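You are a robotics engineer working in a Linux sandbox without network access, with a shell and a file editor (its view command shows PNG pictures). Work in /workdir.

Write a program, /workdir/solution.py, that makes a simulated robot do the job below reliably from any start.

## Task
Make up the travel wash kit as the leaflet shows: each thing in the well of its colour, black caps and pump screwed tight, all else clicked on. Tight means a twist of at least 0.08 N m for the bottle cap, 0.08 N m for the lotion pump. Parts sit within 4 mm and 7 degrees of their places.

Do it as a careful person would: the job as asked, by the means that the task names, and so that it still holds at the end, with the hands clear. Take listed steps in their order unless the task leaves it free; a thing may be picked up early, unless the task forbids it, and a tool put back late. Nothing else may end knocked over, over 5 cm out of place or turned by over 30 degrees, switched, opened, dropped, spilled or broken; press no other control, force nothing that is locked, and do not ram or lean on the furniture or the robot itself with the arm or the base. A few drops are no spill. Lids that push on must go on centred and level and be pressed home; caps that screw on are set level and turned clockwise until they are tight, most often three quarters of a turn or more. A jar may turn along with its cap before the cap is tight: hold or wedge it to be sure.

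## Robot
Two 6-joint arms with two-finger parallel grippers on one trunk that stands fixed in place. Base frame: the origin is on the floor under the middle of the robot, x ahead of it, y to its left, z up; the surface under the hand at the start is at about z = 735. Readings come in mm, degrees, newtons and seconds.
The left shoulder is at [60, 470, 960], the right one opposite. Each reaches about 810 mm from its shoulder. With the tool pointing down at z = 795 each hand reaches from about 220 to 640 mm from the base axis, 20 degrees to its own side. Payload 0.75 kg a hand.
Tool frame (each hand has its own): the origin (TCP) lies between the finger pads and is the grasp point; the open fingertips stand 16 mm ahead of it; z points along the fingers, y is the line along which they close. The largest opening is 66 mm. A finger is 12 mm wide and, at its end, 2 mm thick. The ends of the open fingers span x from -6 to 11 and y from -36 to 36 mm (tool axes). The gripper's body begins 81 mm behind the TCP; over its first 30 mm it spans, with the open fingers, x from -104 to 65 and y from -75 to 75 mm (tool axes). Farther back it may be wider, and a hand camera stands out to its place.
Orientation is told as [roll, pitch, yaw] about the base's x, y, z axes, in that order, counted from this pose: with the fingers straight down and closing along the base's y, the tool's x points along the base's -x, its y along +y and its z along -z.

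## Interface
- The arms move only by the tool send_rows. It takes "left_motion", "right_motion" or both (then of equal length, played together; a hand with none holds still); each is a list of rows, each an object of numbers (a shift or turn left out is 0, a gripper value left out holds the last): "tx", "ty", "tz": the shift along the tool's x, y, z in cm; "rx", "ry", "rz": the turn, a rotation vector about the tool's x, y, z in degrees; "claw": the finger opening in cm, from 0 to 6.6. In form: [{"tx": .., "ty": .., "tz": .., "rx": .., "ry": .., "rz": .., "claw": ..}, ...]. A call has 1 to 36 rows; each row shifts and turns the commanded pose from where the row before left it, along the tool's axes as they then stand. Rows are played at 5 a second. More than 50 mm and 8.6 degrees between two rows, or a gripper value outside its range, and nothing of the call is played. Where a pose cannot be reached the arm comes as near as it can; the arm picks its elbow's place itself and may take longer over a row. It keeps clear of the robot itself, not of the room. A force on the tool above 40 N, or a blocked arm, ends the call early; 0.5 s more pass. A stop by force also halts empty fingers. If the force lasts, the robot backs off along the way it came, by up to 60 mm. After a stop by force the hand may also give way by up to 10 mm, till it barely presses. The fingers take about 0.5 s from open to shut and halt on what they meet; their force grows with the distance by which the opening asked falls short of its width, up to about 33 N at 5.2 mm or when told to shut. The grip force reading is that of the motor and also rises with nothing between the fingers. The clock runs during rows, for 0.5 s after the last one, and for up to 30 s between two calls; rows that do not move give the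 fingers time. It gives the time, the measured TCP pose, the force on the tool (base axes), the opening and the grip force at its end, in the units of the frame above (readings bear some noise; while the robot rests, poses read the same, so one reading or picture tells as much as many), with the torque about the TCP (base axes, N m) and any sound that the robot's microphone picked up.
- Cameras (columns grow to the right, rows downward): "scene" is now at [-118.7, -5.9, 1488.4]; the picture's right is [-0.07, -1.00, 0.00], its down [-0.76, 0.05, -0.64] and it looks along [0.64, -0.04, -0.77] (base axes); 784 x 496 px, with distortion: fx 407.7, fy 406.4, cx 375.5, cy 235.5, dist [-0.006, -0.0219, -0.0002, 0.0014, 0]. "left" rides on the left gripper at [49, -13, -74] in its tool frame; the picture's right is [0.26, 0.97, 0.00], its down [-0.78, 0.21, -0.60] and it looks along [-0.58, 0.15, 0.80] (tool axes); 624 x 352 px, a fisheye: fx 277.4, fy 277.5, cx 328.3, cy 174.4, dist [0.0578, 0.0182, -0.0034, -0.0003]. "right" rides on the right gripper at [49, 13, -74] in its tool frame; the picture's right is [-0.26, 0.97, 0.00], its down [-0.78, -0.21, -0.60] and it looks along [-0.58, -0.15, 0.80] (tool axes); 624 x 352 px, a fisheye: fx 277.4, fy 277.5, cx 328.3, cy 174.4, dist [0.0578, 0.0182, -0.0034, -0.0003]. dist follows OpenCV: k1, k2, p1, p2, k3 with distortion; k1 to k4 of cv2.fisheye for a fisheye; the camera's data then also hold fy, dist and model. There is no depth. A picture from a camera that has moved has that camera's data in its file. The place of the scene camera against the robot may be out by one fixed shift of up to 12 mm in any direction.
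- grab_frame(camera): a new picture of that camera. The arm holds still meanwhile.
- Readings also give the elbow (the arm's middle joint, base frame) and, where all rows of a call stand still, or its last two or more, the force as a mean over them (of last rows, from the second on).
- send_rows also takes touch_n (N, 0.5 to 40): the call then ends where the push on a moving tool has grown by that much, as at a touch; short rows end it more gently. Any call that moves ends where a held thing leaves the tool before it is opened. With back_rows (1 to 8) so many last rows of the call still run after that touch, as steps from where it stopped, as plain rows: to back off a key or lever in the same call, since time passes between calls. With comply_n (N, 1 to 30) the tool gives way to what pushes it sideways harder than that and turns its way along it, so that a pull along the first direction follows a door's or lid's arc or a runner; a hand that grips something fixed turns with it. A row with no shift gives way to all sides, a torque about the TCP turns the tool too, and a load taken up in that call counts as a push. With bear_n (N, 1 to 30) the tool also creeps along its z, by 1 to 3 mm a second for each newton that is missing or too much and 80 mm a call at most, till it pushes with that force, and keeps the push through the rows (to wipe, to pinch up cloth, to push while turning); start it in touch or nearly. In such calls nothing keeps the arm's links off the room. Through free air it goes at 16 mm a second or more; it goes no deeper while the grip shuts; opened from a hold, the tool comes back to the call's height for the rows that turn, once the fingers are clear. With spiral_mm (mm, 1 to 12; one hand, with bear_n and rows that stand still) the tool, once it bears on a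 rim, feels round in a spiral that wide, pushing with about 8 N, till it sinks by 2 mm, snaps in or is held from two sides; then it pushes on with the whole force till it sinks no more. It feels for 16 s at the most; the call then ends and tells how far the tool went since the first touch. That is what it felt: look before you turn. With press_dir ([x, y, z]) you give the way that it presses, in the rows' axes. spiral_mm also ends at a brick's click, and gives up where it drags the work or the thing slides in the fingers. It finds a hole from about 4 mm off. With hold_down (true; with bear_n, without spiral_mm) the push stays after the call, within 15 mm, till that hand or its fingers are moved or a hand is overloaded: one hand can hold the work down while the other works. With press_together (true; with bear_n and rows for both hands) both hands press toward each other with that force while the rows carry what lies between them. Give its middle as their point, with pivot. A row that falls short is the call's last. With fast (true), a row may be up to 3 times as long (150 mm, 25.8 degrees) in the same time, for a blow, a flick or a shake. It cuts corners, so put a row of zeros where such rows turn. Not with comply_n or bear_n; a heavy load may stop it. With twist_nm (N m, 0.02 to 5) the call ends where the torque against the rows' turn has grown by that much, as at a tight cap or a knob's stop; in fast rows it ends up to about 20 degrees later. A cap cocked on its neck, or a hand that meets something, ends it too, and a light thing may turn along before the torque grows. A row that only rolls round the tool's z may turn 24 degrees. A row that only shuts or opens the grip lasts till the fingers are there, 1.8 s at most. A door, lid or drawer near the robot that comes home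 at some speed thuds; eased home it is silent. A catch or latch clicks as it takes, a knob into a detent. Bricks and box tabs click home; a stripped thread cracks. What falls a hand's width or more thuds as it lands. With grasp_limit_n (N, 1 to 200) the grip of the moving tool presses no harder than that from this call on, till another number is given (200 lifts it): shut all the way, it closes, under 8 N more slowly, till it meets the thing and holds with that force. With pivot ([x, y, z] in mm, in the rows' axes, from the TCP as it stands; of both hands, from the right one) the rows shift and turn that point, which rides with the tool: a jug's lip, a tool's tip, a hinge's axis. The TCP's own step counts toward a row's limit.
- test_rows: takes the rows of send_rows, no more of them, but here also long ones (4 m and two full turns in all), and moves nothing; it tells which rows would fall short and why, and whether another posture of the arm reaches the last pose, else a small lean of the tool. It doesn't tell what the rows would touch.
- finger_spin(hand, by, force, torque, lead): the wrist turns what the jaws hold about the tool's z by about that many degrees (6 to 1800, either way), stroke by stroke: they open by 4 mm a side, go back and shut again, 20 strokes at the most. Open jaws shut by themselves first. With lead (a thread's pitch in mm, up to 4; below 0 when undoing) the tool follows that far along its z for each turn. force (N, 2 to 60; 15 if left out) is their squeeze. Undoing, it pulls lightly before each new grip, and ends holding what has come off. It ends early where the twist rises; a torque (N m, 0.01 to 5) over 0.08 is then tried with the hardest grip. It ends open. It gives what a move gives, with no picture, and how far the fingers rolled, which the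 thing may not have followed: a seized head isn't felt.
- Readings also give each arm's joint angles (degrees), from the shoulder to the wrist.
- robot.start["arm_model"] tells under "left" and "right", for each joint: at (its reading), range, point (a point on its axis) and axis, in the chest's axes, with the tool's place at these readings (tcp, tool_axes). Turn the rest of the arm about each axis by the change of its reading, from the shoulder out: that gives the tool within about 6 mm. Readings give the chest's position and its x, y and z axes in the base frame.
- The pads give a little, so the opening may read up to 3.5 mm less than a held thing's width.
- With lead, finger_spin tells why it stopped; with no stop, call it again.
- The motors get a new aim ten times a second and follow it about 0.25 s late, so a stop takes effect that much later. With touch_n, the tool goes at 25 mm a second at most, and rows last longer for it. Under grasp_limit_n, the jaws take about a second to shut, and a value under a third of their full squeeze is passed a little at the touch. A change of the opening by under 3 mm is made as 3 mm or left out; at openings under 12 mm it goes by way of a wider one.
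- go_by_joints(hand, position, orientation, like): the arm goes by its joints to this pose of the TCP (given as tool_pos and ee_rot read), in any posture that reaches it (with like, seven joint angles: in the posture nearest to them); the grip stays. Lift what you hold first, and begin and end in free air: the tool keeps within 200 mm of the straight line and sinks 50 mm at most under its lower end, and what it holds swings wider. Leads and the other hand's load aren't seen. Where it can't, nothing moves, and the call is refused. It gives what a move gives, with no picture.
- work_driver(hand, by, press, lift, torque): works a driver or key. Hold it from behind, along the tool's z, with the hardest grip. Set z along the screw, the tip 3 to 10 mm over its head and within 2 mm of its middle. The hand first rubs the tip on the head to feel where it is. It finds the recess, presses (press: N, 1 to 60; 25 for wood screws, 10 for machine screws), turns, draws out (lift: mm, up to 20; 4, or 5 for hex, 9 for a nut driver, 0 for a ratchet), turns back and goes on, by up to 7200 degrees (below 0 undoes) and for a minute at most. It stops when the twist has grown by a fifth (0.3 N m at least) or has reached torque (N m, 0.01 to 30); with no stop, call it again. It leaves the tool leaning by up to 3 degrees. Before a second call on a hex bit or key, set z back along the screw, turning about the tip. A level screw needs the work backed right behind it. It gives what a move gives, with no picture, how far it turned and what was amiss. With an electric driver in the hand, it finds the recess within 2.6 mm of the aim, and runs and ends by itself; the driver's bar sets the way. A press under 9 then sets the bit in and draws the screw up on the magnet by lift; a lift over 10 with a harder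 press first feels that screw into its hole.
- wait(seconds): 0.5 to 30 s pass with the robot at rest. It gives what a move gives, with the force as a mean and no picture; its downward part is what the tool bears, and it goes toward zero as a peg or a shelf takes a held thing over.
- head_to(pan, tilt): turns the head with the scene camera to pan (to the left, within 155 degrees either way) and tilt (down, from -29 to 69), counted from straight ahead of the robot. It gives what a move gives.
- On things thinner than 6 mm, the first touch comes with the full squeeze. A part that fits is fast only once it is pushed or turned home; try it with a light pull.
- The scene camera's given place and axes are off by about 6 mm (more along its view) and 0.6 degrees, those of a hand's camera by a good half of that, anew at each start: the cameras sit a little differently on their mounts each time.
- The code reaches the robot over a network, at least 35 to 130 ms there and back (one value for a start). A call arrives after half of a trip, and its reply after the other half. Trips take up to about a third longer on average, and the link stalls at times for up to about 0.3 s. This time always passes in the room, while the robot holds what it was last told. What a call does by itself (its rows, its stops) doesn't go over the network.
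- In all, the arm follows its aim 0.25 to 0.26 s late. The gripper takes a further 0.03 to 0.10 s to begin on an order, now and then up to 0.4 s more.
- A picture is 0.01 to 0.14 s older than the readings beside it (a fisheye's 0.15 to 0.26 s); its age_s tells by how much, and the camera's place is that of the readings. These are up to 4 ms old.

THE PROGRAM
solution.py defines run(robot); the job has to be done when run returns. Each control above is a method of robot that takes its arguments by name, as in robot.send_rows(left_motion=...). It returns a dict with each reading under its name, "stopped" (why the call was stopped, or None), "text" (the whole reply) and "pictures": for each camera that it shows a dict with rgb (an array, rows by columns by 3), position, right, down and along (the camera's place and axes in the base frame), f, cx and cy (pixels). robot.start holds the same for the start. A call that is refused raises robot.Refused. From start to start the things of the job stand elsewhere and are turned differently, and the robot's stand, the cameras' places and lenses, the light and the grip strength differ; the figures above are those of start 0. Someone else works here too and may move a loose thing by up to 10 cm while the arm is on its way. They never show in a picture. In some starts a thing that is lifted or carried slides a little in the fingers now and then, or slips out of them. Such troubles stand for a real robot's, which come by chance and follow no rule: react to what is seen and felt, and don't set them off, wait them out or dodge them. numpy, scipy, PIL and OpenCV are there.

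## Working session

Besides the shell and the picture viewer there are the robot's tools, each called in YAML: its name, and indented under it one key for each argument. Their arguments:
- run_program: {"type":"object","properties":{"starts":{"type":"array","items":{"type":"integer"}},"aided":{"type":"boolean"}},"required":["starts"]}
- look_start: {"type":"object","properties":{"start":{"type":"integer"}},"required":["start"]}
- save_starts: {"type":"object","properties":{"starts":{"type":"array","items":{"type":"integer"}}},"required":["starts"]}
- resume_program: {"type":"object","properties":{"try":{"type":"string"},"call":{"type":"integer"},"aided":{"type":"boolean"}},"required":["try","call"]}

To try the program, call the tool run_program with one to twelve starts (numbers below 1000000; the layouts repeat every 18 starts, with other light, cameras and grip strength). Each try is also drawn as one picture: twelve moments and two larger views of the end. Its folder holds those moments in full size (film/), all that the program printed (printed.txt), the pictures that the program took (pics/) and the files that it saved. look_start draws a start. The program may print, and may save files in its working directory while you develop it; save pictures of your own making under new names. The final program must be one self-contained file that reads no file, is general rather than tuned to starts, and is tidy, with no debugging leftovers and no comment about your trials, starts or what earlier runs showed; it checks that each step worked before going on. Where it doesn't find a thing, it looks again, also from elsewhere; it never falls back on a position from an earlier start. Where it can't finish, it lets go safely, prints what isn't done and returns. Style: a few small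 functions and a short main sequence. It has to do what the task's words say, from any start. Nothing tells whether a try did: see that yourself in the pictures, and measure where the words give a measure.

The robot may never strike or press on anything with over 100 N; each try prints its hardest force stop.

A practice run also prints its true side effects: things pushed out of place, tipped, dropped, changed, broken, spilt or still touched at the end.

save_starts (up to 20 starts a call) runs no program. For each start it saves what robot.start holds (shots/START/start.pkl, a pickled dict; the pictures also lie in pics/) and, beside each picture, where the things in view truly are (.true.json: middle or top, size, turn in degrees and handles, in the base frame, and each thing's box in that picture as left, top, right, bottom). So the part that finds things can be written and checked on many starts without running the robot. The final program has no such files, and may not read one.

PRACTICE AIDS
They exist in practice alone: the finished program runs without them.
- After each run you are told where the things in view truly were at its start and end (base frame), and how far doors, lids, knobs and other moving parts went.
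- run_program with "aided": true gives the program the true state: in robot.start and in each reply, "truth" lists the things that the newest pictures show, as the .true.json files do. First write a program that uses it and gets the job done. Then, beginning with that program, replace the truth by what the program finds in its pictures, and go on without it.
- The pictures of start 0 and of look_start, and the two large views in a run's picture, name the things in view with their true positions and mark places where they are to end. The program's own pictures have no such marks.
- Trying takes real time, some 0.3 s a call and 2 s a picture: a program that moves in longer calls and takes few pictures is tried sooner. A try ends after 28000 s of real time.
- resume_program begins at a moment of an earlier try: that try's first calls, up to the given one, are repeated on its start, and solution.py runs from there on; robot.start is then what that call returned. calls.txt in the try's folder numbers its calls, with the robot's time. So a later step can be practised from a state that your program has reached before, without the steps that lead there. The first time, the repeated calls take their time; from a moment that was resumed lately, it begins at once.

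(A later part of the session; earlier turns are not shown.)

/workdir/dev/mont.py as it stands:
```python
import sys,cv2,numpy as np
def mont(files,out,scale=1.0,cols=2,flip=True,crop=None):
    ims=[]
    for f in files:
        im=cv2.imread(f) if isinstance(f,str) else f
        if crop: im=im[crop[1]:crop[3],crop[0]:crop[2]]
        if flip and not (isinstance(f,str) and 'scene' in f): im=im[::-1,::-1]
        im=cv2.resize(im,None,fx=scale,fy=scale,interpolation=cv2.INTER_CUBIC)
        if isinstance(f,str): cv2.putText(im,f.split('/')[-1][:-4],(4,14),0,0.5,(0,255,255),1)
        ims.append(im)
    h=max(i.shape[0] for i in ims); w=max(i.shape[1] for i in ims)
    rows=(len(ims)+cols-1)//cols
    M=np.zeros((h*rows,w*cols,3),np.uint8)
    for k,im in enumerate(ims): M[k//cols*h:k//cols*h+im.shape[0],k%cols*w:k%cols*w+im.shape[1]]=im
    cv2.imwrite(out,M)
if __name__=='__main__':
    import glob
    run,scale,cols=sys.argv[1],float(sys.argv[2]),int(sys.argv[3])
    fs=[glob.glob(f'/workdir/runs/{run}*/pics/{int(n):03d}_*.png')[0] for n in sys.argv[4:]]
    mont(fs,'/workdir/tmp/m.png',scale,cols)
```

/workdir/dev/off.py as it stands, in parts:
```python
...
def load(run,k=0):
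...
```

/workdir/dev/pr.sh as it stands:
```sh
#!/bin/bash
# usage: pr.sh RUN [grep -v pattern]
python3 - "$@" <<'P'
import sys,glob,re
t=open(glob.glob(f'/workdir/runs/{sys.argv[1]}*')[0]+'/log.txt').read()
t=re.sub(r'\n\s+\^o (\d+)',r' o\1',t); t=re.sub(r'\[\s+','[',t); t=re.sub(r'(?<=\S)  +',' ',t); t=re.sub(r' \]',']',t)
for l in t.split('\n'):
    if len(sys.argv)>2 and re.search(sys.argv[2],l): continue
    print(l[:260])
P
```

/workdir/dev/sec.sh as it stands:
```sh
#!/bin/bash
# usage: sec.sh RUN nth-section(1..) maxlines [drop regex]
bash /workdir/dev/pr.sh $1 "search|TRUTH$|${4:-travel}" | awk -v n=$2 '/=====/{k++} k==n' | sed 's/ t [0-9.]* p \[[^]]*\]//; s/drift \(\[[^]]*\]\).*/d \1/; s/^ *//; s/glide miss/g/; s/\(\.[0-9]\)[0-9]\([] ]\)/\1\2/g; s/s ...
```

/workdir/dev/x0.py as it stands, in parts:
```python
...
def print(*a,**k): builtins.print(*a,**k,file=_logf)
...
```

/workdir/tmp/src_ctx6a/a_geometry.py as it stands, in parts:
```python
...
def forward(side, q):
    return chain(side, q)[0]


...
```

```bash
cd /workdir && cat dev/lib.py | head -40; python3 - <<'E'
import pickle,numpy as np,sys
sys.path.insert(0,'dev')
from lib import *
np.set_printoptions(precision=2,suppress=True,linewidth=200)
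for run,rng in (('025_start49',list(range(489,497))+list(range(542,549))),):
  S=pickle.load(open(f'runs/{run}/sent.pkl','rb'))
  for i in rng:
    s=S[i]; print(i,s[1],forward(s[0],s[2])[:3,3],forward(s[0],s[3])[:3,3],s[2]-s[3],s[4],s[5][2],s[6])
E
```

```text
import glob, pickle, sys, time, json
for _f in sorted(glob.glob('/workdir/src/*.py')): exec(compile(open(_f).read(), _f, 'exec'))
sys.path.insert(0,'/workdir/dev')
from mont import mont
np.set_printoptions(precision=2, suppress=True, linewidth=200)
def reading_pose(side, r):
    return pose(r[side+'_tool_pos'], Rotation.from_euler('xyz', r[side+'_ee_rot'], degrees=True).as_matrix() @ DOWN)
def reading_q(side, r):
    q=np.delete(np.array(r[side+'_joint angles']),2)*([-1,1,1,-1,1,-1] if side=='left' else 1)
    return q
def truth_caddy(truth):
    t=[t for t in truth if 'caddy' in t['name']][0]
    return pose(np.array(t['centre'])+[0,0,16],turn(Z,t['yaw']))
def mkview(d):
    v=View.__new__(View); v.__dict__.update(d)
    if v.rgb.ndim==1: v.rgb,v.clear=cv2.imdecode(v.rgb,1),cv2.imdecode(v.clear,0)
    v.rgb=v.rgb.astype(np.float32); v.clear=v.clear.astype(np.float32); return v
def survey_data(S):
    run=sorted(glob.glob(f'/workdir/runs/02[1-9]_start{S}/data.pkl'))[-1][:-9]
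    D=pickle.load(open(run+'/data.pkl','rb')); V,_=pickle.load(open(run+'/views.pkl','rb')); D['views']=[mkview(v) for v in V]; return D
def sv(S):
    D=pickle.load(open(f'/workdir/tmp/sv{S}.pkl','rb')); D['views']=[mkview(v) for v in D['views']]; return D
def reg_scene(D,k=1,C=None):
    v=View(D['scene'][k][0])
    G=search_caddy(v,pose([480,0,767],turn(Z,-90)),220,range(-20,21,4),(1,))
    T,share,n=fit_caddy(v,G,(8,8,8,.6,.6,3),(4,3,2,2)); v.T=(D['caddy'] if C is None else C)@inverse(T)@v.T; return v
def overlay(v,edges,scale=2,colour=(255,0,0),im=None):
    if im is None: im=cv2.resize(np.clip((v.rgb[...,::-1]/255)**.8*255,0,255).astype(np.uint8),None,fx=scale,fy=scale,interpolation=cv2.INTER_CUBIC)
    for u in v.pixels(edges[:,0])*scale+(scale-1)/2: cv2.circle(im,(int(u[0]*16),int(u[1]*16)),12,colour,-1,cv2.LINE_AA,4)
    return im
def true_things(D):
    """things with true poses in the calibrated frame"""
    truth=list(D['truth'])
    for tr in [x[1] for x in D['scene']]+D['hand_truth']:
        for t in tr:
            if not any(t['name']==u['name'] and np.linalg.norm(np.subtract(t['centre'],u['centre']))<5 for u in truth): truth.append(t)
    things=kit(); used=set(); S=D['caddy']@inverse(truth_caddy(truth))
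    for th in things:
        for i,t in enumerate(truth):
            if t['name']==th.name and i not in used:
489 send [537.8 -55.1 841.1] [540.97 -51.14 851.79] [-0.09  0.39  0.99 -0.24 -0.04 -0.31] [ 1.  1. -1.  1. -1.  1.] 0.0 26.7
490 send [539.1 -54.7 840.3] [532.07 -57.69 814.72] [-0.21 -1.91 -0.74  0.3   0.2   0.57] [ 1.  1. -1.  1. -1.  1.] -8.0 26.7
491 send [537.5 -55.7 839.9] [537.5 -55.7 839.9] [0. 0. 0. 0. 0. 0.] [ 1.  1. -1. -1.  1.  1.] -8.0 26.7
492 send [537.8 -55.3 842.4] [539.89 -52.26 849.7 ] [-0.21  0.5   0.12  0.27  0.71 -0.73] [ 1.  1. -1. -1.  1.  1.] 0.0 26.7
493 send [538.  -53.7 843.9] [539.89 -52.26 849.7 ] [-0.19  0.48  0.01  0.8   0.58 -1.12] [ 1.  1. -1. -1.  1.  1.] 0.0 42.9
494 send [542.4 -55.2 863.8] [543.13 -56.77 858.11] [ 0.18 -0.49 -0.11 -0.17  0.23 -0.05] [-1.  1. -1.  1.  1. -1.] 0.0 42.9
495 send [543.1 -51.4 859.2] [542.35 -50.88 852.31] [-0.12 -0.41 -0.51 -0.12  0.81 -0.24] [ 1.  1. -1.  1. -1.  1.] 0.0 42.9
496 send [544.1 -50.8 859.3] [542.35 -50.88 852.31] [-0.12 -0.35 -0.57 -0.02  0.5  -0.38] [ 1.  1. -1.  1. -1.  1.] 0.0 0.0
542 send [538.2 -53.8 839.6] [540.39 -50.09 850.27] [-0.22  0.79  0.28  0.06  0.44 -0.38] [ 1.  1. -1.  1. -1.  1.] 0.0 26.4
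543 send [539.7 -52.8 838.7] [531.56 -56.07 813.56] [-0.25 -1.69 -1.04  0.35  0.16  0.38] [ 1.  1. -1.  1. -1.  1.] -8.0 26.4
544 send [537.2 -55.4 837.9] [537.2 -55.4 837.9] [0. 0. 0. 0. 0. 0.] [ 1. -1.  1. -1. -1.  1.] -8.0 26.1
545 send [537.2 -55.6 839.7] [539.66 -51.2  866.93] [-0.2   2.57 -0.32 -0.13  0.5  -0.04] [ 1. -1.  1. -1. -1.  1.] 0.0 26.1
546 send [538.1 -54.2 848.1] [539.66 -51.2  866.93] [-0.22  1.84 -0.33  0.28  0.54 -0.07] [ 1. -1.  1. -1. -1.  1.] 0.0 43.2
547 send [542.9 -57.  862.9] [542.14 -56.96 855.73] [-0.11 -0.87  0.52  0.4  -0.29 -0.29] [-1.  1. -1.  1.  1. -1.] 0.0 43.2
548 send [543.  -54.7 857.2] [541.61 -51.84 849.92] [-0.38 -0.93  0.53  0.35  0.18 -0.61] [ 1.  1. -1.  1. -1.  1.] 0.0 43.2
```

```bash
cd /workdir && bash dev/sm.sh 025 | tr '|' '\n' | sed 's/<stopped in[^>]*>/<stop>/g; s/BLOCK(o[0-9]*)/B/g' | cut -c1-150 | grep -v -E 'pump|cap' | tr '\n' '|' | sed 's/---/\n/g'
```

```text
 025_start47 | mpoo bottle@144 L42 B B B B B B [it does not go into its seat] L42 z-1.6/t1.1 | oner bottle@362 L18>stage R30 B B B B B B [it does not go into its seat] R30 z-1.3/t0.8 | tion bottle@555 L0>stage R18 z-1.1/t1.3 | ttle nozzle@669 L36 snap p8 z1.2/t1.5 | ttle nozzle@731 R24 [it is not where it was] R24 [it is not where it was] R24 [it is not where it was] | y cream pot@1709 L18 z0.7/t0.6 | t cream pot@1766 R18 z0.1/t1.0 | rush handle@1819 R12 z-0.4/t0.8 | lip balm@1872 R30 z0.2/t1.7 | pot lid@1928 L18 snap p8 z-0.5/t0.4 | pot lid@1989 L30 snap p8 z-0.6/t0.3 | hbrush head@2057 R12 snap p8 z-1.0/t1.0 | brush cover@2115 h0.67 R78 snap p8 z1.6/t1.3 [END t 2209.8 real 3813]|
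 025_start48 | mpoo bottle@149 L36 B z-1.5/t1.4 | oner bottle@255 L0>stage R42 B z-2.0/t1.8 | tion bottle@387 L0>stage R18 z-1.6/t1.4 | ttle nozzle@506 L24 snap p8 z1.1/t1.1 | ttle nozzle@570 L36 p11 <stop> p14 B p11 <stop> p14 B p5 B p11 <stop> p14 B p5 B p5 B [it does not go into its seat] [it is nowhere to be seen] [it i| y cream pot@1231 L12 unseen unseen unseen [it is not home] [it is nowhere to be seen] [it is nowhere to be seen] | t cream pot@1400 R18 unseen unseen unseen [it is not home] [it is nowhere to be seen] [it is nowhere to be seen] | rush handle@1601 L30 B B B B B B [it does not go into its seat] L30 B B B B B B [it does not go into its seat] L30 B B B B B B [it does not go into i| lip balm@2122 R6 B B B B B B [it does not go into its seat] R6 B B B B B B [it does not go into its seat] R6 B B B B B B [it does not go into its sea|
 025_start49 | mpoo bottle@138 L0>stage R24 z-0.7/t1.0 | oner bottle@280 R30 <stop> [no free way for the hand] [it is nowhere to be seen] [it is nowhere to be seen] | tion bottle@422 L0>stage R6 z-0.5/t0.3 | ttle nozzle@582 L42 snap p8 z1.2/t1.4 | y cream pot@1369 L24 z1.0/t0.5 | t cream pot@1422 R12 <heard: thud> <stop> [no free way for the hand] R6 z0.6/t0.8 | rush handle@1512 R6 z-0.5/t0.5 | lip balm@1564 R12 z0.0/t1.5 | pot lid@1615 R12 snap p8 z0.5/t0.7 | pot lid@1669 L42 snap p8 z-0.5/t0.4 | hbrush head@1740 R6 [it is not where it was] R6 snap p8 z0.6/t1.7 | brush cover@1814 h0.56 R78 snap p11 z1.9/t1.5 [END t 1910.5 real 2985]|
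 025_start50 | mpoo bottle@149 L18 z-1.6/t1.7 | oner bottle@242 L36 B B B z-1.2/t1.1 | tion bottle@368 L24>stage R0 z-0.8/t1.5 | ttle nozzle@487 L18 snap p8 z1.3/t1.2 | ttle nozzle@548 L36 p14 <stop> p17 B p11 <stop> p14 B B B B B [it does not go into its seat] L30 [it is not where it was] L30 [it is not where it was| y cream pot@1610 R12 z0.3/t1.2 | t cream pot@1662 L24 z1.1/t0.2 | rush handle@1720 R18 z0.1/t0.6 | lip balm@1777 R6 z-0.8/t0.7 | pot lid@1829 L6 [it is not where it was] [it is nowhere to be seen] R48 [it is not where it was] | pot lid@1952 L12 snap p5 z0.3/t0.7 | hbrush head@2056 R6 p14 <stop> p17 B p14 <stop> p17 B B B B B [it does not go into its seat] R6 [it is not where it was] R6 [it is not where it was] |
 025_start51 | mpoo bottle@139 L18>stage <heard: thud, thud> R54 [it is not where it was] [it is nowhere to be seen] [it is nowhere to be seen] | oner bottle@338 R48 B B B [out of reach] R48 B B B B B B [it does not go into its seat] R48 B B B B B B [it does not go into its seat] | tion bottle@817 L6>stage R24 B B B B B B [it does not go into its seat] R24 B B B B B B [it does not go into its seat] R24 B B B B B B [it does not g| y cream pot@1344 L30 B B B B B B [it does not go into its seat] L30 B B B B B B [it does not go into its seat] L30 B B B B B B [it does not go into i| t cream pot@1861 L42 B B B B B B [it does not go into its seat] L42 B B B B B B [it does not go into its seat] L42 B B B B B B [it does not go into i| rush handle@2358 R12 B B B B B B [it does not go into its seat] R12 B B B B B B [it does not go into its seat] R12 B B B B B B [it does not go into i| lip balm@2743 R24 B B B B B B [it does not go into its seat] R24 B B B B B B [it does not go into its seat] R24 B B B B B B [it does not go into its |
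 025_start52 | mpoo bottle@150 [it is not where it was] L24 B B B z-1.0/t0.9 | oner bottle@307 L0>stage R36 B B B B B B [it does not go into its seat] R36 z-1.2/t1.6 | tion bottle@497 L0>stage R24 z-1.0/t0.7 | ttle nozzle@614 L24 [it is not where it was] L24 [the fingers did not close on it] L24 p14 <stop> p17 B B p11 <stop> p14 B p11 <stop> p14 B B p5 B [i| ttle nozzle@827 L30 [it is not where it was] L36 [it is not where it was] L30 [it is not where it was] | y cream pot@1823 R42 z0.9/t0.6 | t cream pot@1879 L18 z0.5/t0.3 | rush handle@1933 R18 z-0.6/t0.2 | lip balm@1988 R24 z-0.3/t0.9 | pot lid@2044 L6 snap p11 z-0.1/t0.2 | pot lid@2108 L18 snap p8 z-0.5/t0.1 | hbrush head@2168 R12 snap p8 z1.4/t2.9 | brush cover@2226 h0.72 R90 snap p8 z-0.3/t1.8 [END t 2322.7 real 3907]|
```

```bash
cd /workdir && bash dev/sec.sh 025_start52 2 150 'travel|\^o' | sed -n '22,110p'
```

```text
plan conditioner bottle 3.2 right 36 w 34 49 80 90 [531.1 -8.5 741.0] True
see conditioner bottle [0.4 1.6 -3.0] [0.1 -0.1 1.4] 0.8 169 o21
g [-1.0 -0.4 -1.9] d [-0.7 -0.3 -1.3]
see conditioner bottle [-0.4 2.1 -2.4] [-0.2 0.1 1.5] 0.8 175 o22
g [0.5 -1.1 -0.6] d [-0.4 -1.1 -1.8]
g [0.0 -1.2 -0.4] d [-0.3 -2. -2.1]
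see conditioner bottle [-0.2 1.4 -2.1] [-0.6 0.1 0.7] 0.8 169 o23
g [0.9 0.2 -0.3] d [0.3 -1.8 -2.3]
g [-0.3 0.1 0.5] d [0.0 -1.6 -1.9]
gripped err [-0.3 0.9 0.9] [-0.1 -0.0 -0.1] F [-3.9 -9.7 3.1] M [-0.2 0.1 0.1] w 33.4 27.8 
see conditioner bottle [-1.1 -1.8 -0.4] [-0.8 0.9 -0.1] 0.4 80 o24
see conditioner bottle [-1.2 -1.9 6.3] [0.7 0.7 -0.0] 0.6 113 o25
see conditioner bottle [0.0 0.5 0.9] [0.6 -0.2 0.0] 0.4 83 o26
see conditioner bottle [0.8 -13.2 1.4] [-15.6 -0.8 -0.0] 0.5 61 o27
caddy [-0.1 0.9 0.1] [-0.0 0.0 0.2] 0.9 120
#o 28 blocked
see conditioner bottle [0.1 -1.3 1.6] [-1.9 -0.2 -0.] 0.4 47 o29
see conditioner bottle [-0.0 2.4 -7.3] [3.6 0.0 -0.0] 0.5 67 o30
caddy [0.0 -0.0 0.0] [-0. -0. 0.0] 0.9 122
#o 31 blocked
see conditioner bottle [-0.1 0.3 0.0] [0.2 -0.0 0.0] 0.5 69 o32
caddy [-0.0 -0. -0.0] [-0. -0. -0.] 0.9 122
#o 33 blocked
see conditioner bottle [0.0 0.3 -0.1] [0.3 0. -0.0] 0.4 68 o34
see conditioner bottle [0.0 -3.2 2.3] [-6.6 -0.1 -0.0] 0.5 61 o35
caddy [-0.0 0.0 -0.0] [0. 0. -0.0] 0.9 121
#o 36 blocked
see conditioner bottle [-0.1 0.2 -0.4] [0.1 -0.0 0.0] 0.5 56 o37
caddy [0.0 -0.0 -0.] [0. 0. 0.0] 0.9 120
#o 38 blocked
see conditioner bottle [0.1 2.4 -2.0] [2.8 -0.1 0.0] 0.4 44 o39
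see conditioner bottle [0.0 3.6 -2.2] [5.7 0.1 -0.0] 0.5 64 o40
caddy [0.0 -0.0 0.0] [-0. -0. 0.0] 0.9 121
#o 41 blocked
conditioner bottle: it does not go into its seat
see conditioner bottle [0.8 3.6 -0.9] [3.5 -1. 0.] 0.2 45 o42
see conditioner bottle [1.9 9.1 -8.0] [5.6 -0.7 0.1] 0.5 86 o43
g [-0.4 -1.1 -2.3] d [-0.3 -0.7 -1.6]
g [-0.6 -0.9 -2.2] d [-0.8 -1.4 -3.2]
down 9 err [-1.6 -2.3 5.7] [-0.8 0.1 0.1] F [-4. -8.7 4.5] M [-0.2 0.1 0.1] w 33.4 27.4 
down 4 err [-1.5 -1.5 3.0] [-0.5 0.0 0.2] F [-3.7 -8.9 5.5] M [-0.2 0.2 0.1] w 33.4 28.3 
down -1 err [-0.4 1.6 3.1] [0.1 -0.0 -0.0] F [-5.2 -11.8 5.6] M [-0.2 0.1 0.1] w 33.4 28.3 
down -5 err [0.1 2.9 3.1] [0.5 -0.0 -0.2] F [-4.6 -10. 8.2] M [-0.3 0.2 0.1] w 33.4 27.2 
caddy [0.0 -0.9 -0.1] [0.0 -0.0 -0.2] 0.9 422
see conditioner bottle [0.0 0.1 0.5] [-1.1 -0.4 1.1] 0.9 197 o44
plan conditioner bottle 3.2 right 36 w 34 49 80 90 [531.1 -8.5 741.0] True
see conditioner bottle [1.1 0.5 -0.3] [-0.3 0.0 1.9] 0.8 160 o45
g [0.7 -0.6 -2.5] d [0.5 -0.4 -1.7]
see conditioner bottle [0.1 0.3 0.1] [-0.5 0.2 2.5] 0.8 171 o46
g [-0.4 -0.6 -0.8] d [0.2 -0.9 -2.3]
g [-1.2 0.7 0.6] d [-0.6 -0.3 -1.9]
see conditioner bottle [-0.1 0.0 0.6] [-1.0 0.3 2.2] 0.8 160 o47
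g [0.2 -0.7 -0.8] d [-0.4 -0.8 -2.4]
g [0.7 0.1 0.0] d [0.0 -0.7 -2.4]
gripped err [0.8 0.6 0.4] [-0.1 -0.2 0.1] F [-3.4 -8.3 3.1] M [-0.2 0.0 0.1] w 33.4 28.0 
see conditioner bottle [0.1 1.3 -0.1] [1.1 0.2 0.0] 0.6 109 o48
see conditioner bottle [-0.4 -1.7 1.1] [-2.3 0.3 -0.1] 0.7 121 o49
caddy [0.1 0.9 0.2] [-0.0 0.0 0.3] 0.9 121
g [2.1 -3.2 -1.7] d [1.4 -2.2 -1.2]
see conditioner bottle [-0.5 -1.5 1.2] [-1.8 0.3 -0.1] 0.6 116 o50
caddy [-0.1 -0.3 0.0] [-0.0 -0.0 -0.0] 0.9 139
g [0.8 -0.6 -1.4] d [2.0 -2.7 -2.2]
g [0.8 -0.1 -0.0] d [2.6 -2.8 -2.2]
g [-0.2 -0.6 -2.5] d [2.5 -3.3 -4.0]
down 22 err [-0.3 0.6 23.9] [-0.0 -0.0 -0.4] F [4.7 4.3 4.2] M [-0.1 0.1 0.1] w 33.4 27.6 
down 16 err [-0.6 0.4 19.4] [0.0 -0.2 -0.3] F [6.1 3.2 3.9] M [-0.1 0.1 0.1] w 33.4 27.8 
down 11 err [-0.1 0.4 12.6] [-0.0 -0.2 -0.4] F [-11.8 -9.1 2.6] M [-0.1 0.1 0.1] w 33.4 28.4 
down 5 err [-0.5 0.8 5.3] [-0.1 -0.2 -0.4] F [7.7 4.6 2.4] M [-0.1 0.1 0.1] w 33.4 27.7 
down -0 err [-0.3 0.7 2.9] [-0.2 -0.2 -0.4] F [-13.3 -11.3 4.4] M [-0.1 0.2 0.2] w 33.4 27.7 
down -6 err [-0.0 0.9 0.1] [0.0 -0.2 -0.2] F [5.2 1.3 8.5] M [-0.2 0.4 0.3] w 33.4 27.9 
caddy [0.6 -0.0 -0.3] [0. -0.0 -0.1] 0.9 324
see conditioner bottle [0.1 -0.4 -1.2] [-0.5 1.5 -0.3] 0.7 116 o51
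INSPECT conditioner bottle True [0.1 -0.4 -1.2] 1.6
TRUTH conditioner [529.0, -5.0, 780.0] y89.0 t0;
```

```bash
cd /workdir && cat dev/om2.py dev/h2.py dev/off.py; python3 dev/om2.py 0.8 4 025_start52:21-26,48-49
```

```text
# om2.py scale cols RUN:n-m ...
import sys,glob; sys.path.insert(0,'/workdir/dev')
from mont import mont
import cv2
ims=[]
for a in sys.argv[3:]:
    r,ns=a.split(':'); run=glob.glob(f'/workdir/runs/*_start{r}')[-1] if r.isdigit() else glob.glob(f'/workdir/runs/{r}*')[0]
    if r.isdigit(): run=sorted(glob.glob(f'/workdir/runs/*_start{r}'))[-1]
    for n in ns.split(','):
        ims+=[cv2.imread(f'{run}/o{k:03d}.jpg') for k in range(int(n.split('-')[0]),int(n.split('-')[-1])+1)]
mont(ims,'/workdir/tmp/m.png',float(sys.argv[1]),int(sys.argv[2]),flip=False)
import sys,pickle; sys.path.insert(0,'/workdir/dev')
from off import *
SETS={S:([mkview(v) for v in vs][:3],T,St) for S,(vs,T,St) in pickle.load(open('/workdir/tmp/head.pkl','rb')).items()}
names='dz dy r z1 z2 r2 rn sn z3 hw hd s z4 z5 hb bd z6'.split()
p=dict(dz=0,dy=1.,sn=0,r=7,z1=8,z2=15,r2=3.,rn=2.5,z3=37,hw=4.5,hd=1.7,s=0.8,z4=38,z5=56,hb=3.7,bd=7.5,z6=58)
def solid(p):
    p=p|{k:p[k]+p['dz'] for k in ('z3','z4','z5','z6')}|{'s':p['s']+p['dy'],'bd':p['bd']-p['dy']}; nk=(p['rn'],p['rn'],p['rn'],p['sn']+p['dy']); back=p['s']+p['hd']; dep=(back+p['bd'])/2
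    plate=(p['hw'],1,p['hd'],p['s']); br=(p['hb'],1,dep,back-dep)
    return Solid((0,p['r']-.7),(.7,p['r']),(p['z1'],p['r']),(p['z2'],p['r2']),(p['z2'],*nk),(p['z3'],*nk),(p['z3'],*plate),(p['z4'],*plate),(p['z4'],*br),(p['z5'],*br),(p['z5'],*plate),(p['z6']-1,*plate),(p['z6'],p['hw']-1,.8,p['hd']-.5,p['s']))
poses={}
for S,(vs,T,St) in SETS.items():
    f=best_fit(fit(vs,STAND.outline,spun(St,a),(5,5,5,0,0,5),(14,10,8,6,4,3,2)) for a in (-4,0,4)); print(S,'stand',f[0][:3,3],heading(f[0][:3,0]),f[1:])
    poses[S]=pose(T[:3,3],turn(Z,heading(T[:3,0])))
def score(p,refit=False,show=False):
    sh=solid(p); tot=0
    for S,(vs,_,_) in SETS.items():
        T,share,n=fit(vs,sh.outline,poses[S],(3,3,3,3,3,4),(8,5,3,2) if refit else (4,3))
        if refit: poses[S]=T
        if show: print(S,T[:3,3],to_rotvec(T[:3,:3]),round(share,2),n,round(fit.grow,2))
        e=[]
        for v in vs:
            E=placed(T,sh.outline(apply(inverse(T),v.eye))); uv,nr,seen,found=find_edges(v,E,4)
            e.append((np.exp(-.5*(np.sum((v.pixels(E[:,0])-uv)*nr,1)/SIG)**2)*found)[seen])
        tot+=np.concatenate(e).mean()
    return tot/4
SIG=2; score(p,True,True)
for step,SIG in ((1.5,2),(1,1.5),(.6,1),(.4,.7)):
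    best=score(p,True)
    for k in names:
        d=step*(1 if 'z' in k else .5)
        for sg in (1,-1):
            while (s:=score(q:=p|{k:p[k]+sg*d}))>best+1e-3 and q['z4']>=q['z3'] and q['z5']<=q['z6']-1: best,p=s,q
    print(step,round(best,3),{k:round(v,1) for k,v in p.items()},flush=True)
score(p,True,True); sh=solid(p); pics=[]
for S,(vs,_,_) in SETS.items():
    T=poses[S]
    for v in vs[1:3]:
        im=overlay(v,placed(T,sh.outline(apply(inverse(T),v.eye))),scale=4); c=(v.pixels(apply(T,28*Z))*4).astype(int)
        pics.append(cv2.copyMakeBorder(im,340,340,180,180,0)[c[1]:c[1]+680,c[0]:c[0]+360][::-1,::-1])
mont(pics,'/workdir/tmp/m.png',.65,8,flip=False)
# offline bench from a run's state.pkl
import sys,pickle; sys.path.insert(0,'/workdir/dev')
from lib import *
class FakeRobot:
    class Refused(Exception): pass
    def __init__(s,start): s.start=start
def load(run,k=0):
    run=sorted(glob.glob(f'/workdir/runs/{run}'))[-1]
    P=pickle.load(open(run+'/state.pkl','rb')); V,_=pickle.load(open(run+'/views.pkl','rb'))
    st=P['states'][k] if isinstance(k,int) else [s for s in P['states'] if s['tag']==k][0]
    b=Bench(FakeRobot(P['start']))
    b.fixtures=[Thing('leaflet',LEAFLET),Thing('leaflet',LEAFLET),Thing('wall',box(100,2000,0,2000))]
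    for t,(n,T,p) in zip([b.caddy,b.stand]+b.fixtures+b.strangers+b.things,st['things']): t.T,t.placed=T,p
    for a,e,g in zip(b.arms,st['errors'],st['grey']): a.errors,a.grey=e,g
    b.scene=mkview(st['scene']); own,other=b.fixtures[:2]
    on_table, aside = TABLE[..., 0] > own.T[0, 3] - 335, other.T[1, 3] - TABLE[..., 1]
    b.ours, b.theirs = on_table & (aside > 170), on_table & (aside < 350)
    b.views=[mkview(v) for v in V]; b.truth=P['start'].get('truth',[]); b.P=P; b.run=run
    for v in b.views:
        a=b.arms[v.side=='right']; v.T=a.camera(v.read,a.errors); v.grey=a.grey
    return b
def show_all(b,v,things,scale=2):
    im=None
    for th in things:
        if th.T is not None and th.shape.high<500: im=overlay(v,placed(th.T,th.shape.outline(apply(inverse(th.T),v.eye))),scale=scale,im=im)
    return im
```

View /workdir/tmp/m.png

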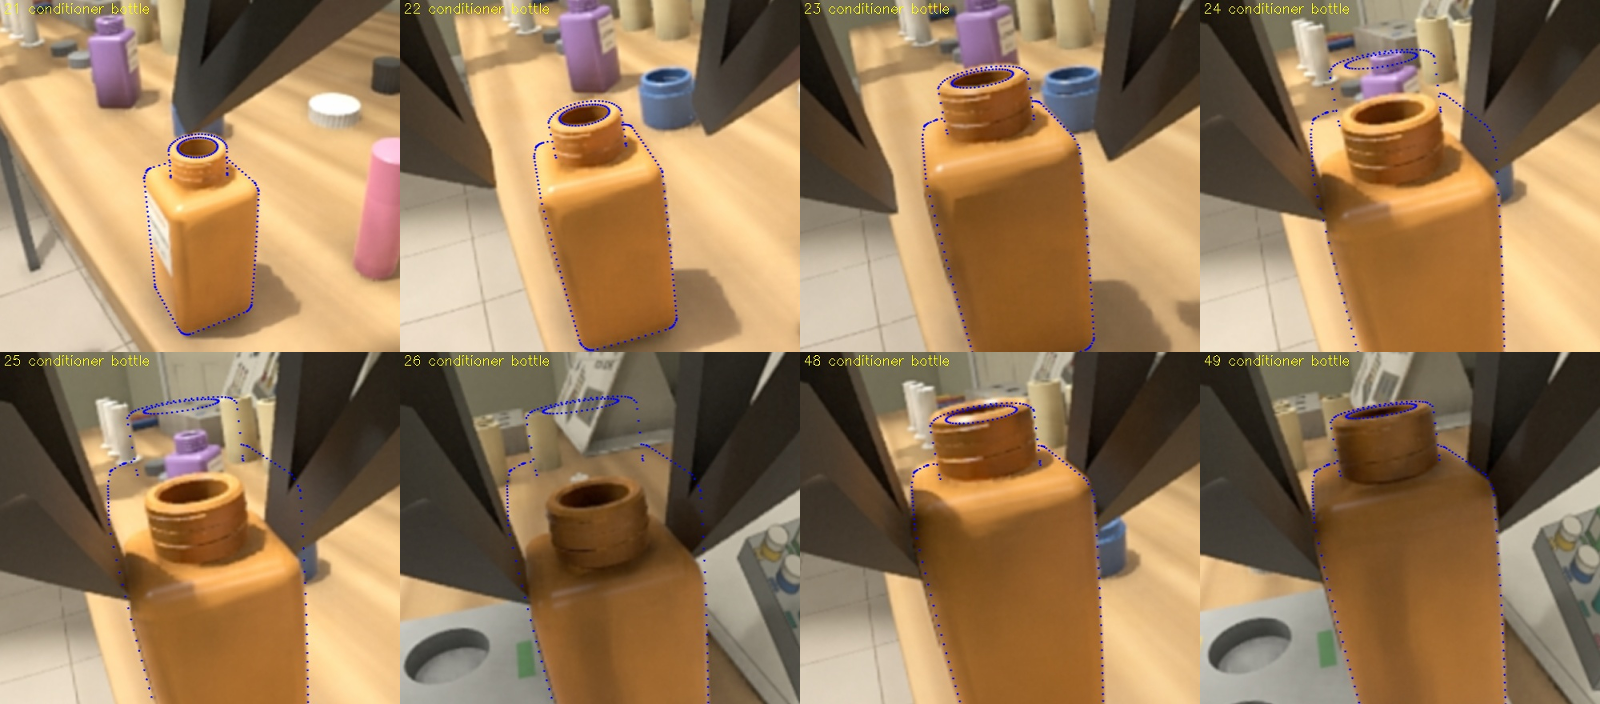

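```bash
cd /workdir && python3 dev/om2.py 0.55 6 025_start47:2-7,36-41 025_start48:2-7,17-22 025_start50:11-16 025_start52:3-8
```

```text
(no output)
```

View /workdir/tmp/m.png

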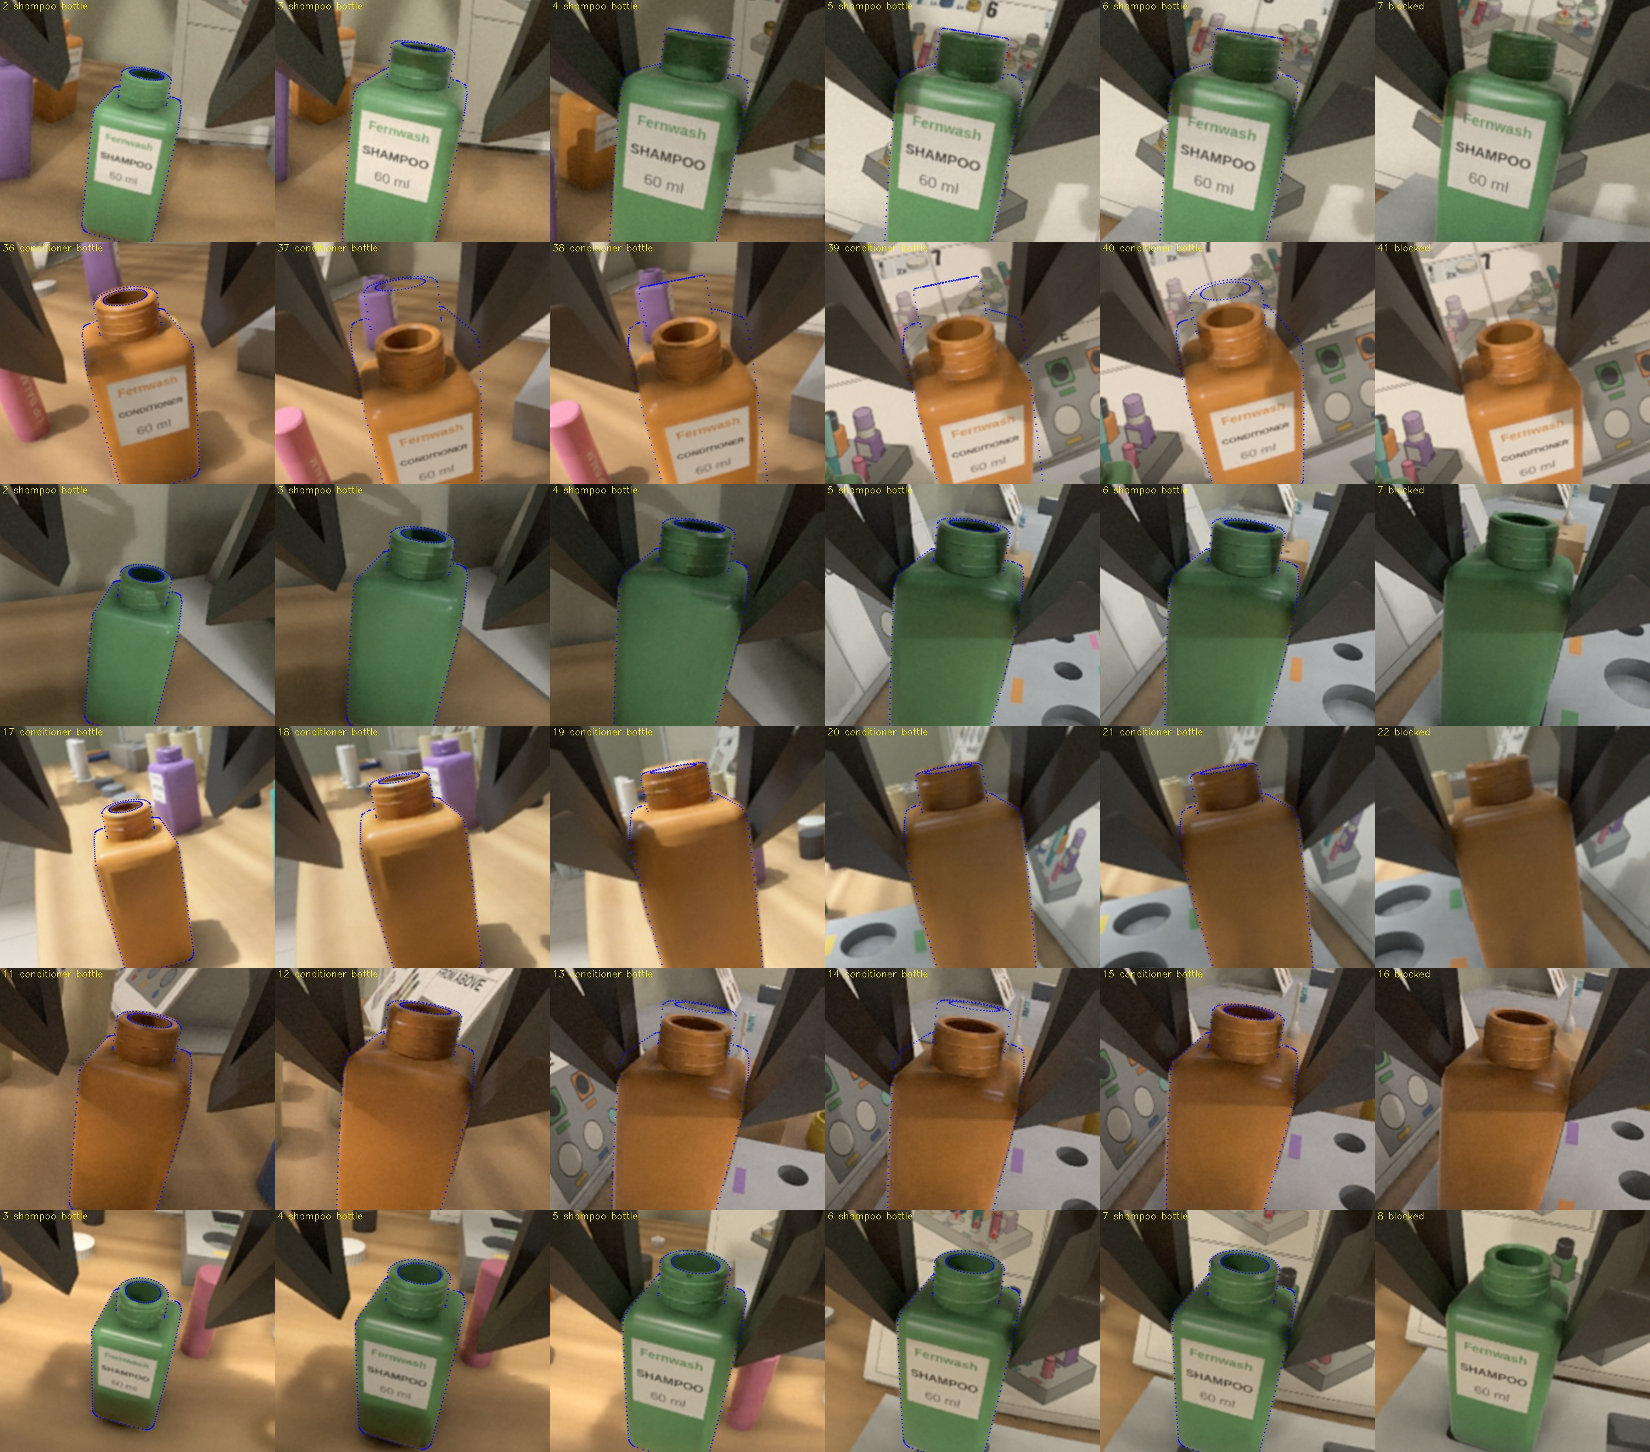

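```bash
cd /workdir && bash dev/sec.sh 025_start52 6 62 'travel|\^o' ; python3 dev/om2.py 0.55 6 025_start47:94-95,97,99-101 025_start49:46-47,49,51-53 025_start52:104-105,107,109-111 025_start48:79-80,82,84-86
```

```text
===== lotion pump t 924.5 call 541 real 1283
caddy [0. -0.0 0.0] [-0. -0. -0.0] 0.9 352
plan lotion pump 6.2 right 72 w 31 46 -20 36 [531.9 -74.0 806.0] True
see lotion pump [0.6 0.3 0.5] [-0.4 -1.1 -0.3] 0.9 159 o99
g [-0.4 -0.9 -1.4] d [-0.3 -0.6 -1.0]
see lotion pump [0.6 0.7 -2.3] [-0.1 -0.4 0.1] 0.9 142 o100
g [-0.3 0.0 0.] d [-0.5 -0.5 -1.0]
g [-0.5 -0.0 0.5] d [-0.9 -0.6 -0.6]
see lotion pump [0.0 0.9 -2.5] [0.0 0.1 -0.0] 0.7 134 o101
g [0. -0.2 0.5] d [-0.9 -0.7 -0.3]
g [-0.7 0.1 -0.9] d [-1.4 -0.6 -1.]
gripped err [0.2 0.7 -1.0] [0.2 0.0 0.1] F [-6.2 -5.5 3.6] M [-0.2 0.1 -0.0] w 30.2 27.9 
see lotion pump [0.2 0.3 -1.6] [0.2 0.7 0.2] 0.7 119 o102
see lotion pump [0.5 0.2 0.3] [0.7 -1.0 -0.0] 0.7 118 o103
caddy [0. 0. 0.] [0.0 -0.0 0.] 0.0 0
see lotion bottle [0. 0. 0.] [0. 0. 0.] 0.0 0 o104
g [1.1 -1.8 -2.7] d [0.8 -1.2 -1.9]
see lotion pump [0.7 0.2 0.3] [0.7 -1.3 -0.] 0.7 121 o105
caddy [0. 0. 0.] [0.0 -0.0 0.] 0.0 0
see lotion bottle [0. 0. 0.] [0. 0. 0.] 0.0 0 o106
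g [0.9 -1.1 -0.7] d [1.4 -2.0 -2.4]
see lotion pump [0.6 0.2 0.4] [0.6 -1.0 -0.] 0.7 122 o107
caddy [0. 0. 0.] [0.0 -0.0 0.] 0.0 0
see lotion bottle [0. 0. 0.] [0. 0. 0.] 0.0 0 o108
g [-0.8 -0.4 -0.4] d [0.8 -2.3 -2.7]
see lotion pump [0.4 0.2 0.3] [0.9 -1.6 -0.0] 0.7 104 o109
caddy [0. 0. 0.] [0.0 -0.0 0.] 0.0 0
see lotion bottle [0.5 0.2 0.5] [-0.5 -0.4 0.1] 0.6 76 o110
g [0.5 -0.1 0.4] d [1.2 -2.4 -2.4]
g [-0.4 -0.2 -0.3] d [0.9 -2.6 -2.6]
g [-0.8 0.2 0.4] d [0.3 -2.4 -2.3]
down 8 err [0.6 2.1 12.5] [0.0 -0.2 -0.2] F [-6.4 -5.7 7.2] M [-0.1 0.1 -0.0] w 30.2 27.7 
down 1 err [2.1 2.8 12.1] [0.4 -1.0 -0.2] F [-8.2 -7. 10.8] M [-0.2 0.1 -0.0] w 30.2 28.0 
#o 111 blocked
see lotion pump [0.4 0.1 0.3] [1.2 -1.5 -0.0] 0.7 109 o112
caddy [0. 0. 0.] [0.0 -0.0 0.] 0.0 0
see lotion bottle [0.0 0.6 0.8] [-0.8 0.9 -0.1] 0.6 157 o113
g [-0.2 -1.5 -1.4] d [-0.1 -1.1 -1.0]
g [-0.3 -1.2 -0.1] d [-0.4 -2. -1.1]
g [0.4 0.3 0.1] d [-0.1 -1.7 -1.0]
g [0.0 -0.0 -1.1] d [-0.0 -1.8 -1.8]
down 8 err [0.5 0.7 11.9] [0.0 -0.2 0.0] F [-7. -6.1 7.7] M [-0.1 0.1 0.0] w 30.2 27.9 
down 1 err [2.3 2.1 11.7] [0.4 -1. 0.1] F [-7.1 -6.8 9.7] M [-0.2 0.1 0.0] w 30.2 28.2 
#o 114 blocked
see lotion pump [0.6 0.3 0.4] [1.3 -2.4 -0.0] 0.6 95 o115
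caddy [0. 0. 0.] [0.0 -0.0 0.] 0.0 0
see lotion bottle [-0.4 0.4 0.8] [-1.0 1.4 -0.0] 0.6 240 o116
g [0.4 -0.6 0.0] d [0.3 -0.4 0.0]
g [-0.5 -1.1 -1.6] d [-0.0 -1.2 -1.1]
g [-0.1 -0.5 -1.2] d [-0.1 -1.6 -2.0]
g [-0.2 -0.0 -0.5] d [-0.3 -1.7 -2.4]
down 8 err [1.1 1.1 11.6] [0.0 -0.3 0.0] F [-7.2 -7.1 6.8] M [-0.1 0.2 -0.0] w 30.2 28.7 
down 1 err [3.1 2.1 11.5] [0.4 -1.2 0.0] F [-7.6 -7.2 10.4] M [-0.2 0.1 -0.0] w 30.2 27.7 
#o 117 blocked
see lotion pump [0.6 0.4 0.3] [1.2 -2.0 0.0] 0.6 95 o118
caddy [0. 0. 0.] [0.0 -0.0 0.] 0.0 0
see lotion bottle [-0.3 0.9 0.7] [-1.0 1.9 -0.2] 0.6 257 o119
g [-0.6 -0.7 -3.0] d [-0.4 -0.5 -2.1]
g [-0.2 -0.3 0.0] d [-0.6 -0.7 -2.1]
g [-0.1 0.1 -0.1] d [-0.7 -0.6 -2.2]
g [-0.0 -0.2 0.7] d [-0.8 -0.8 -1.6]
down 8 err [0.6 -0.2 11.8] [0.0 -0.4 0.2] F [-8.3 -6.3 7.6] M [-0.1 0.2 -0.0] w 30.2 27.7 
```

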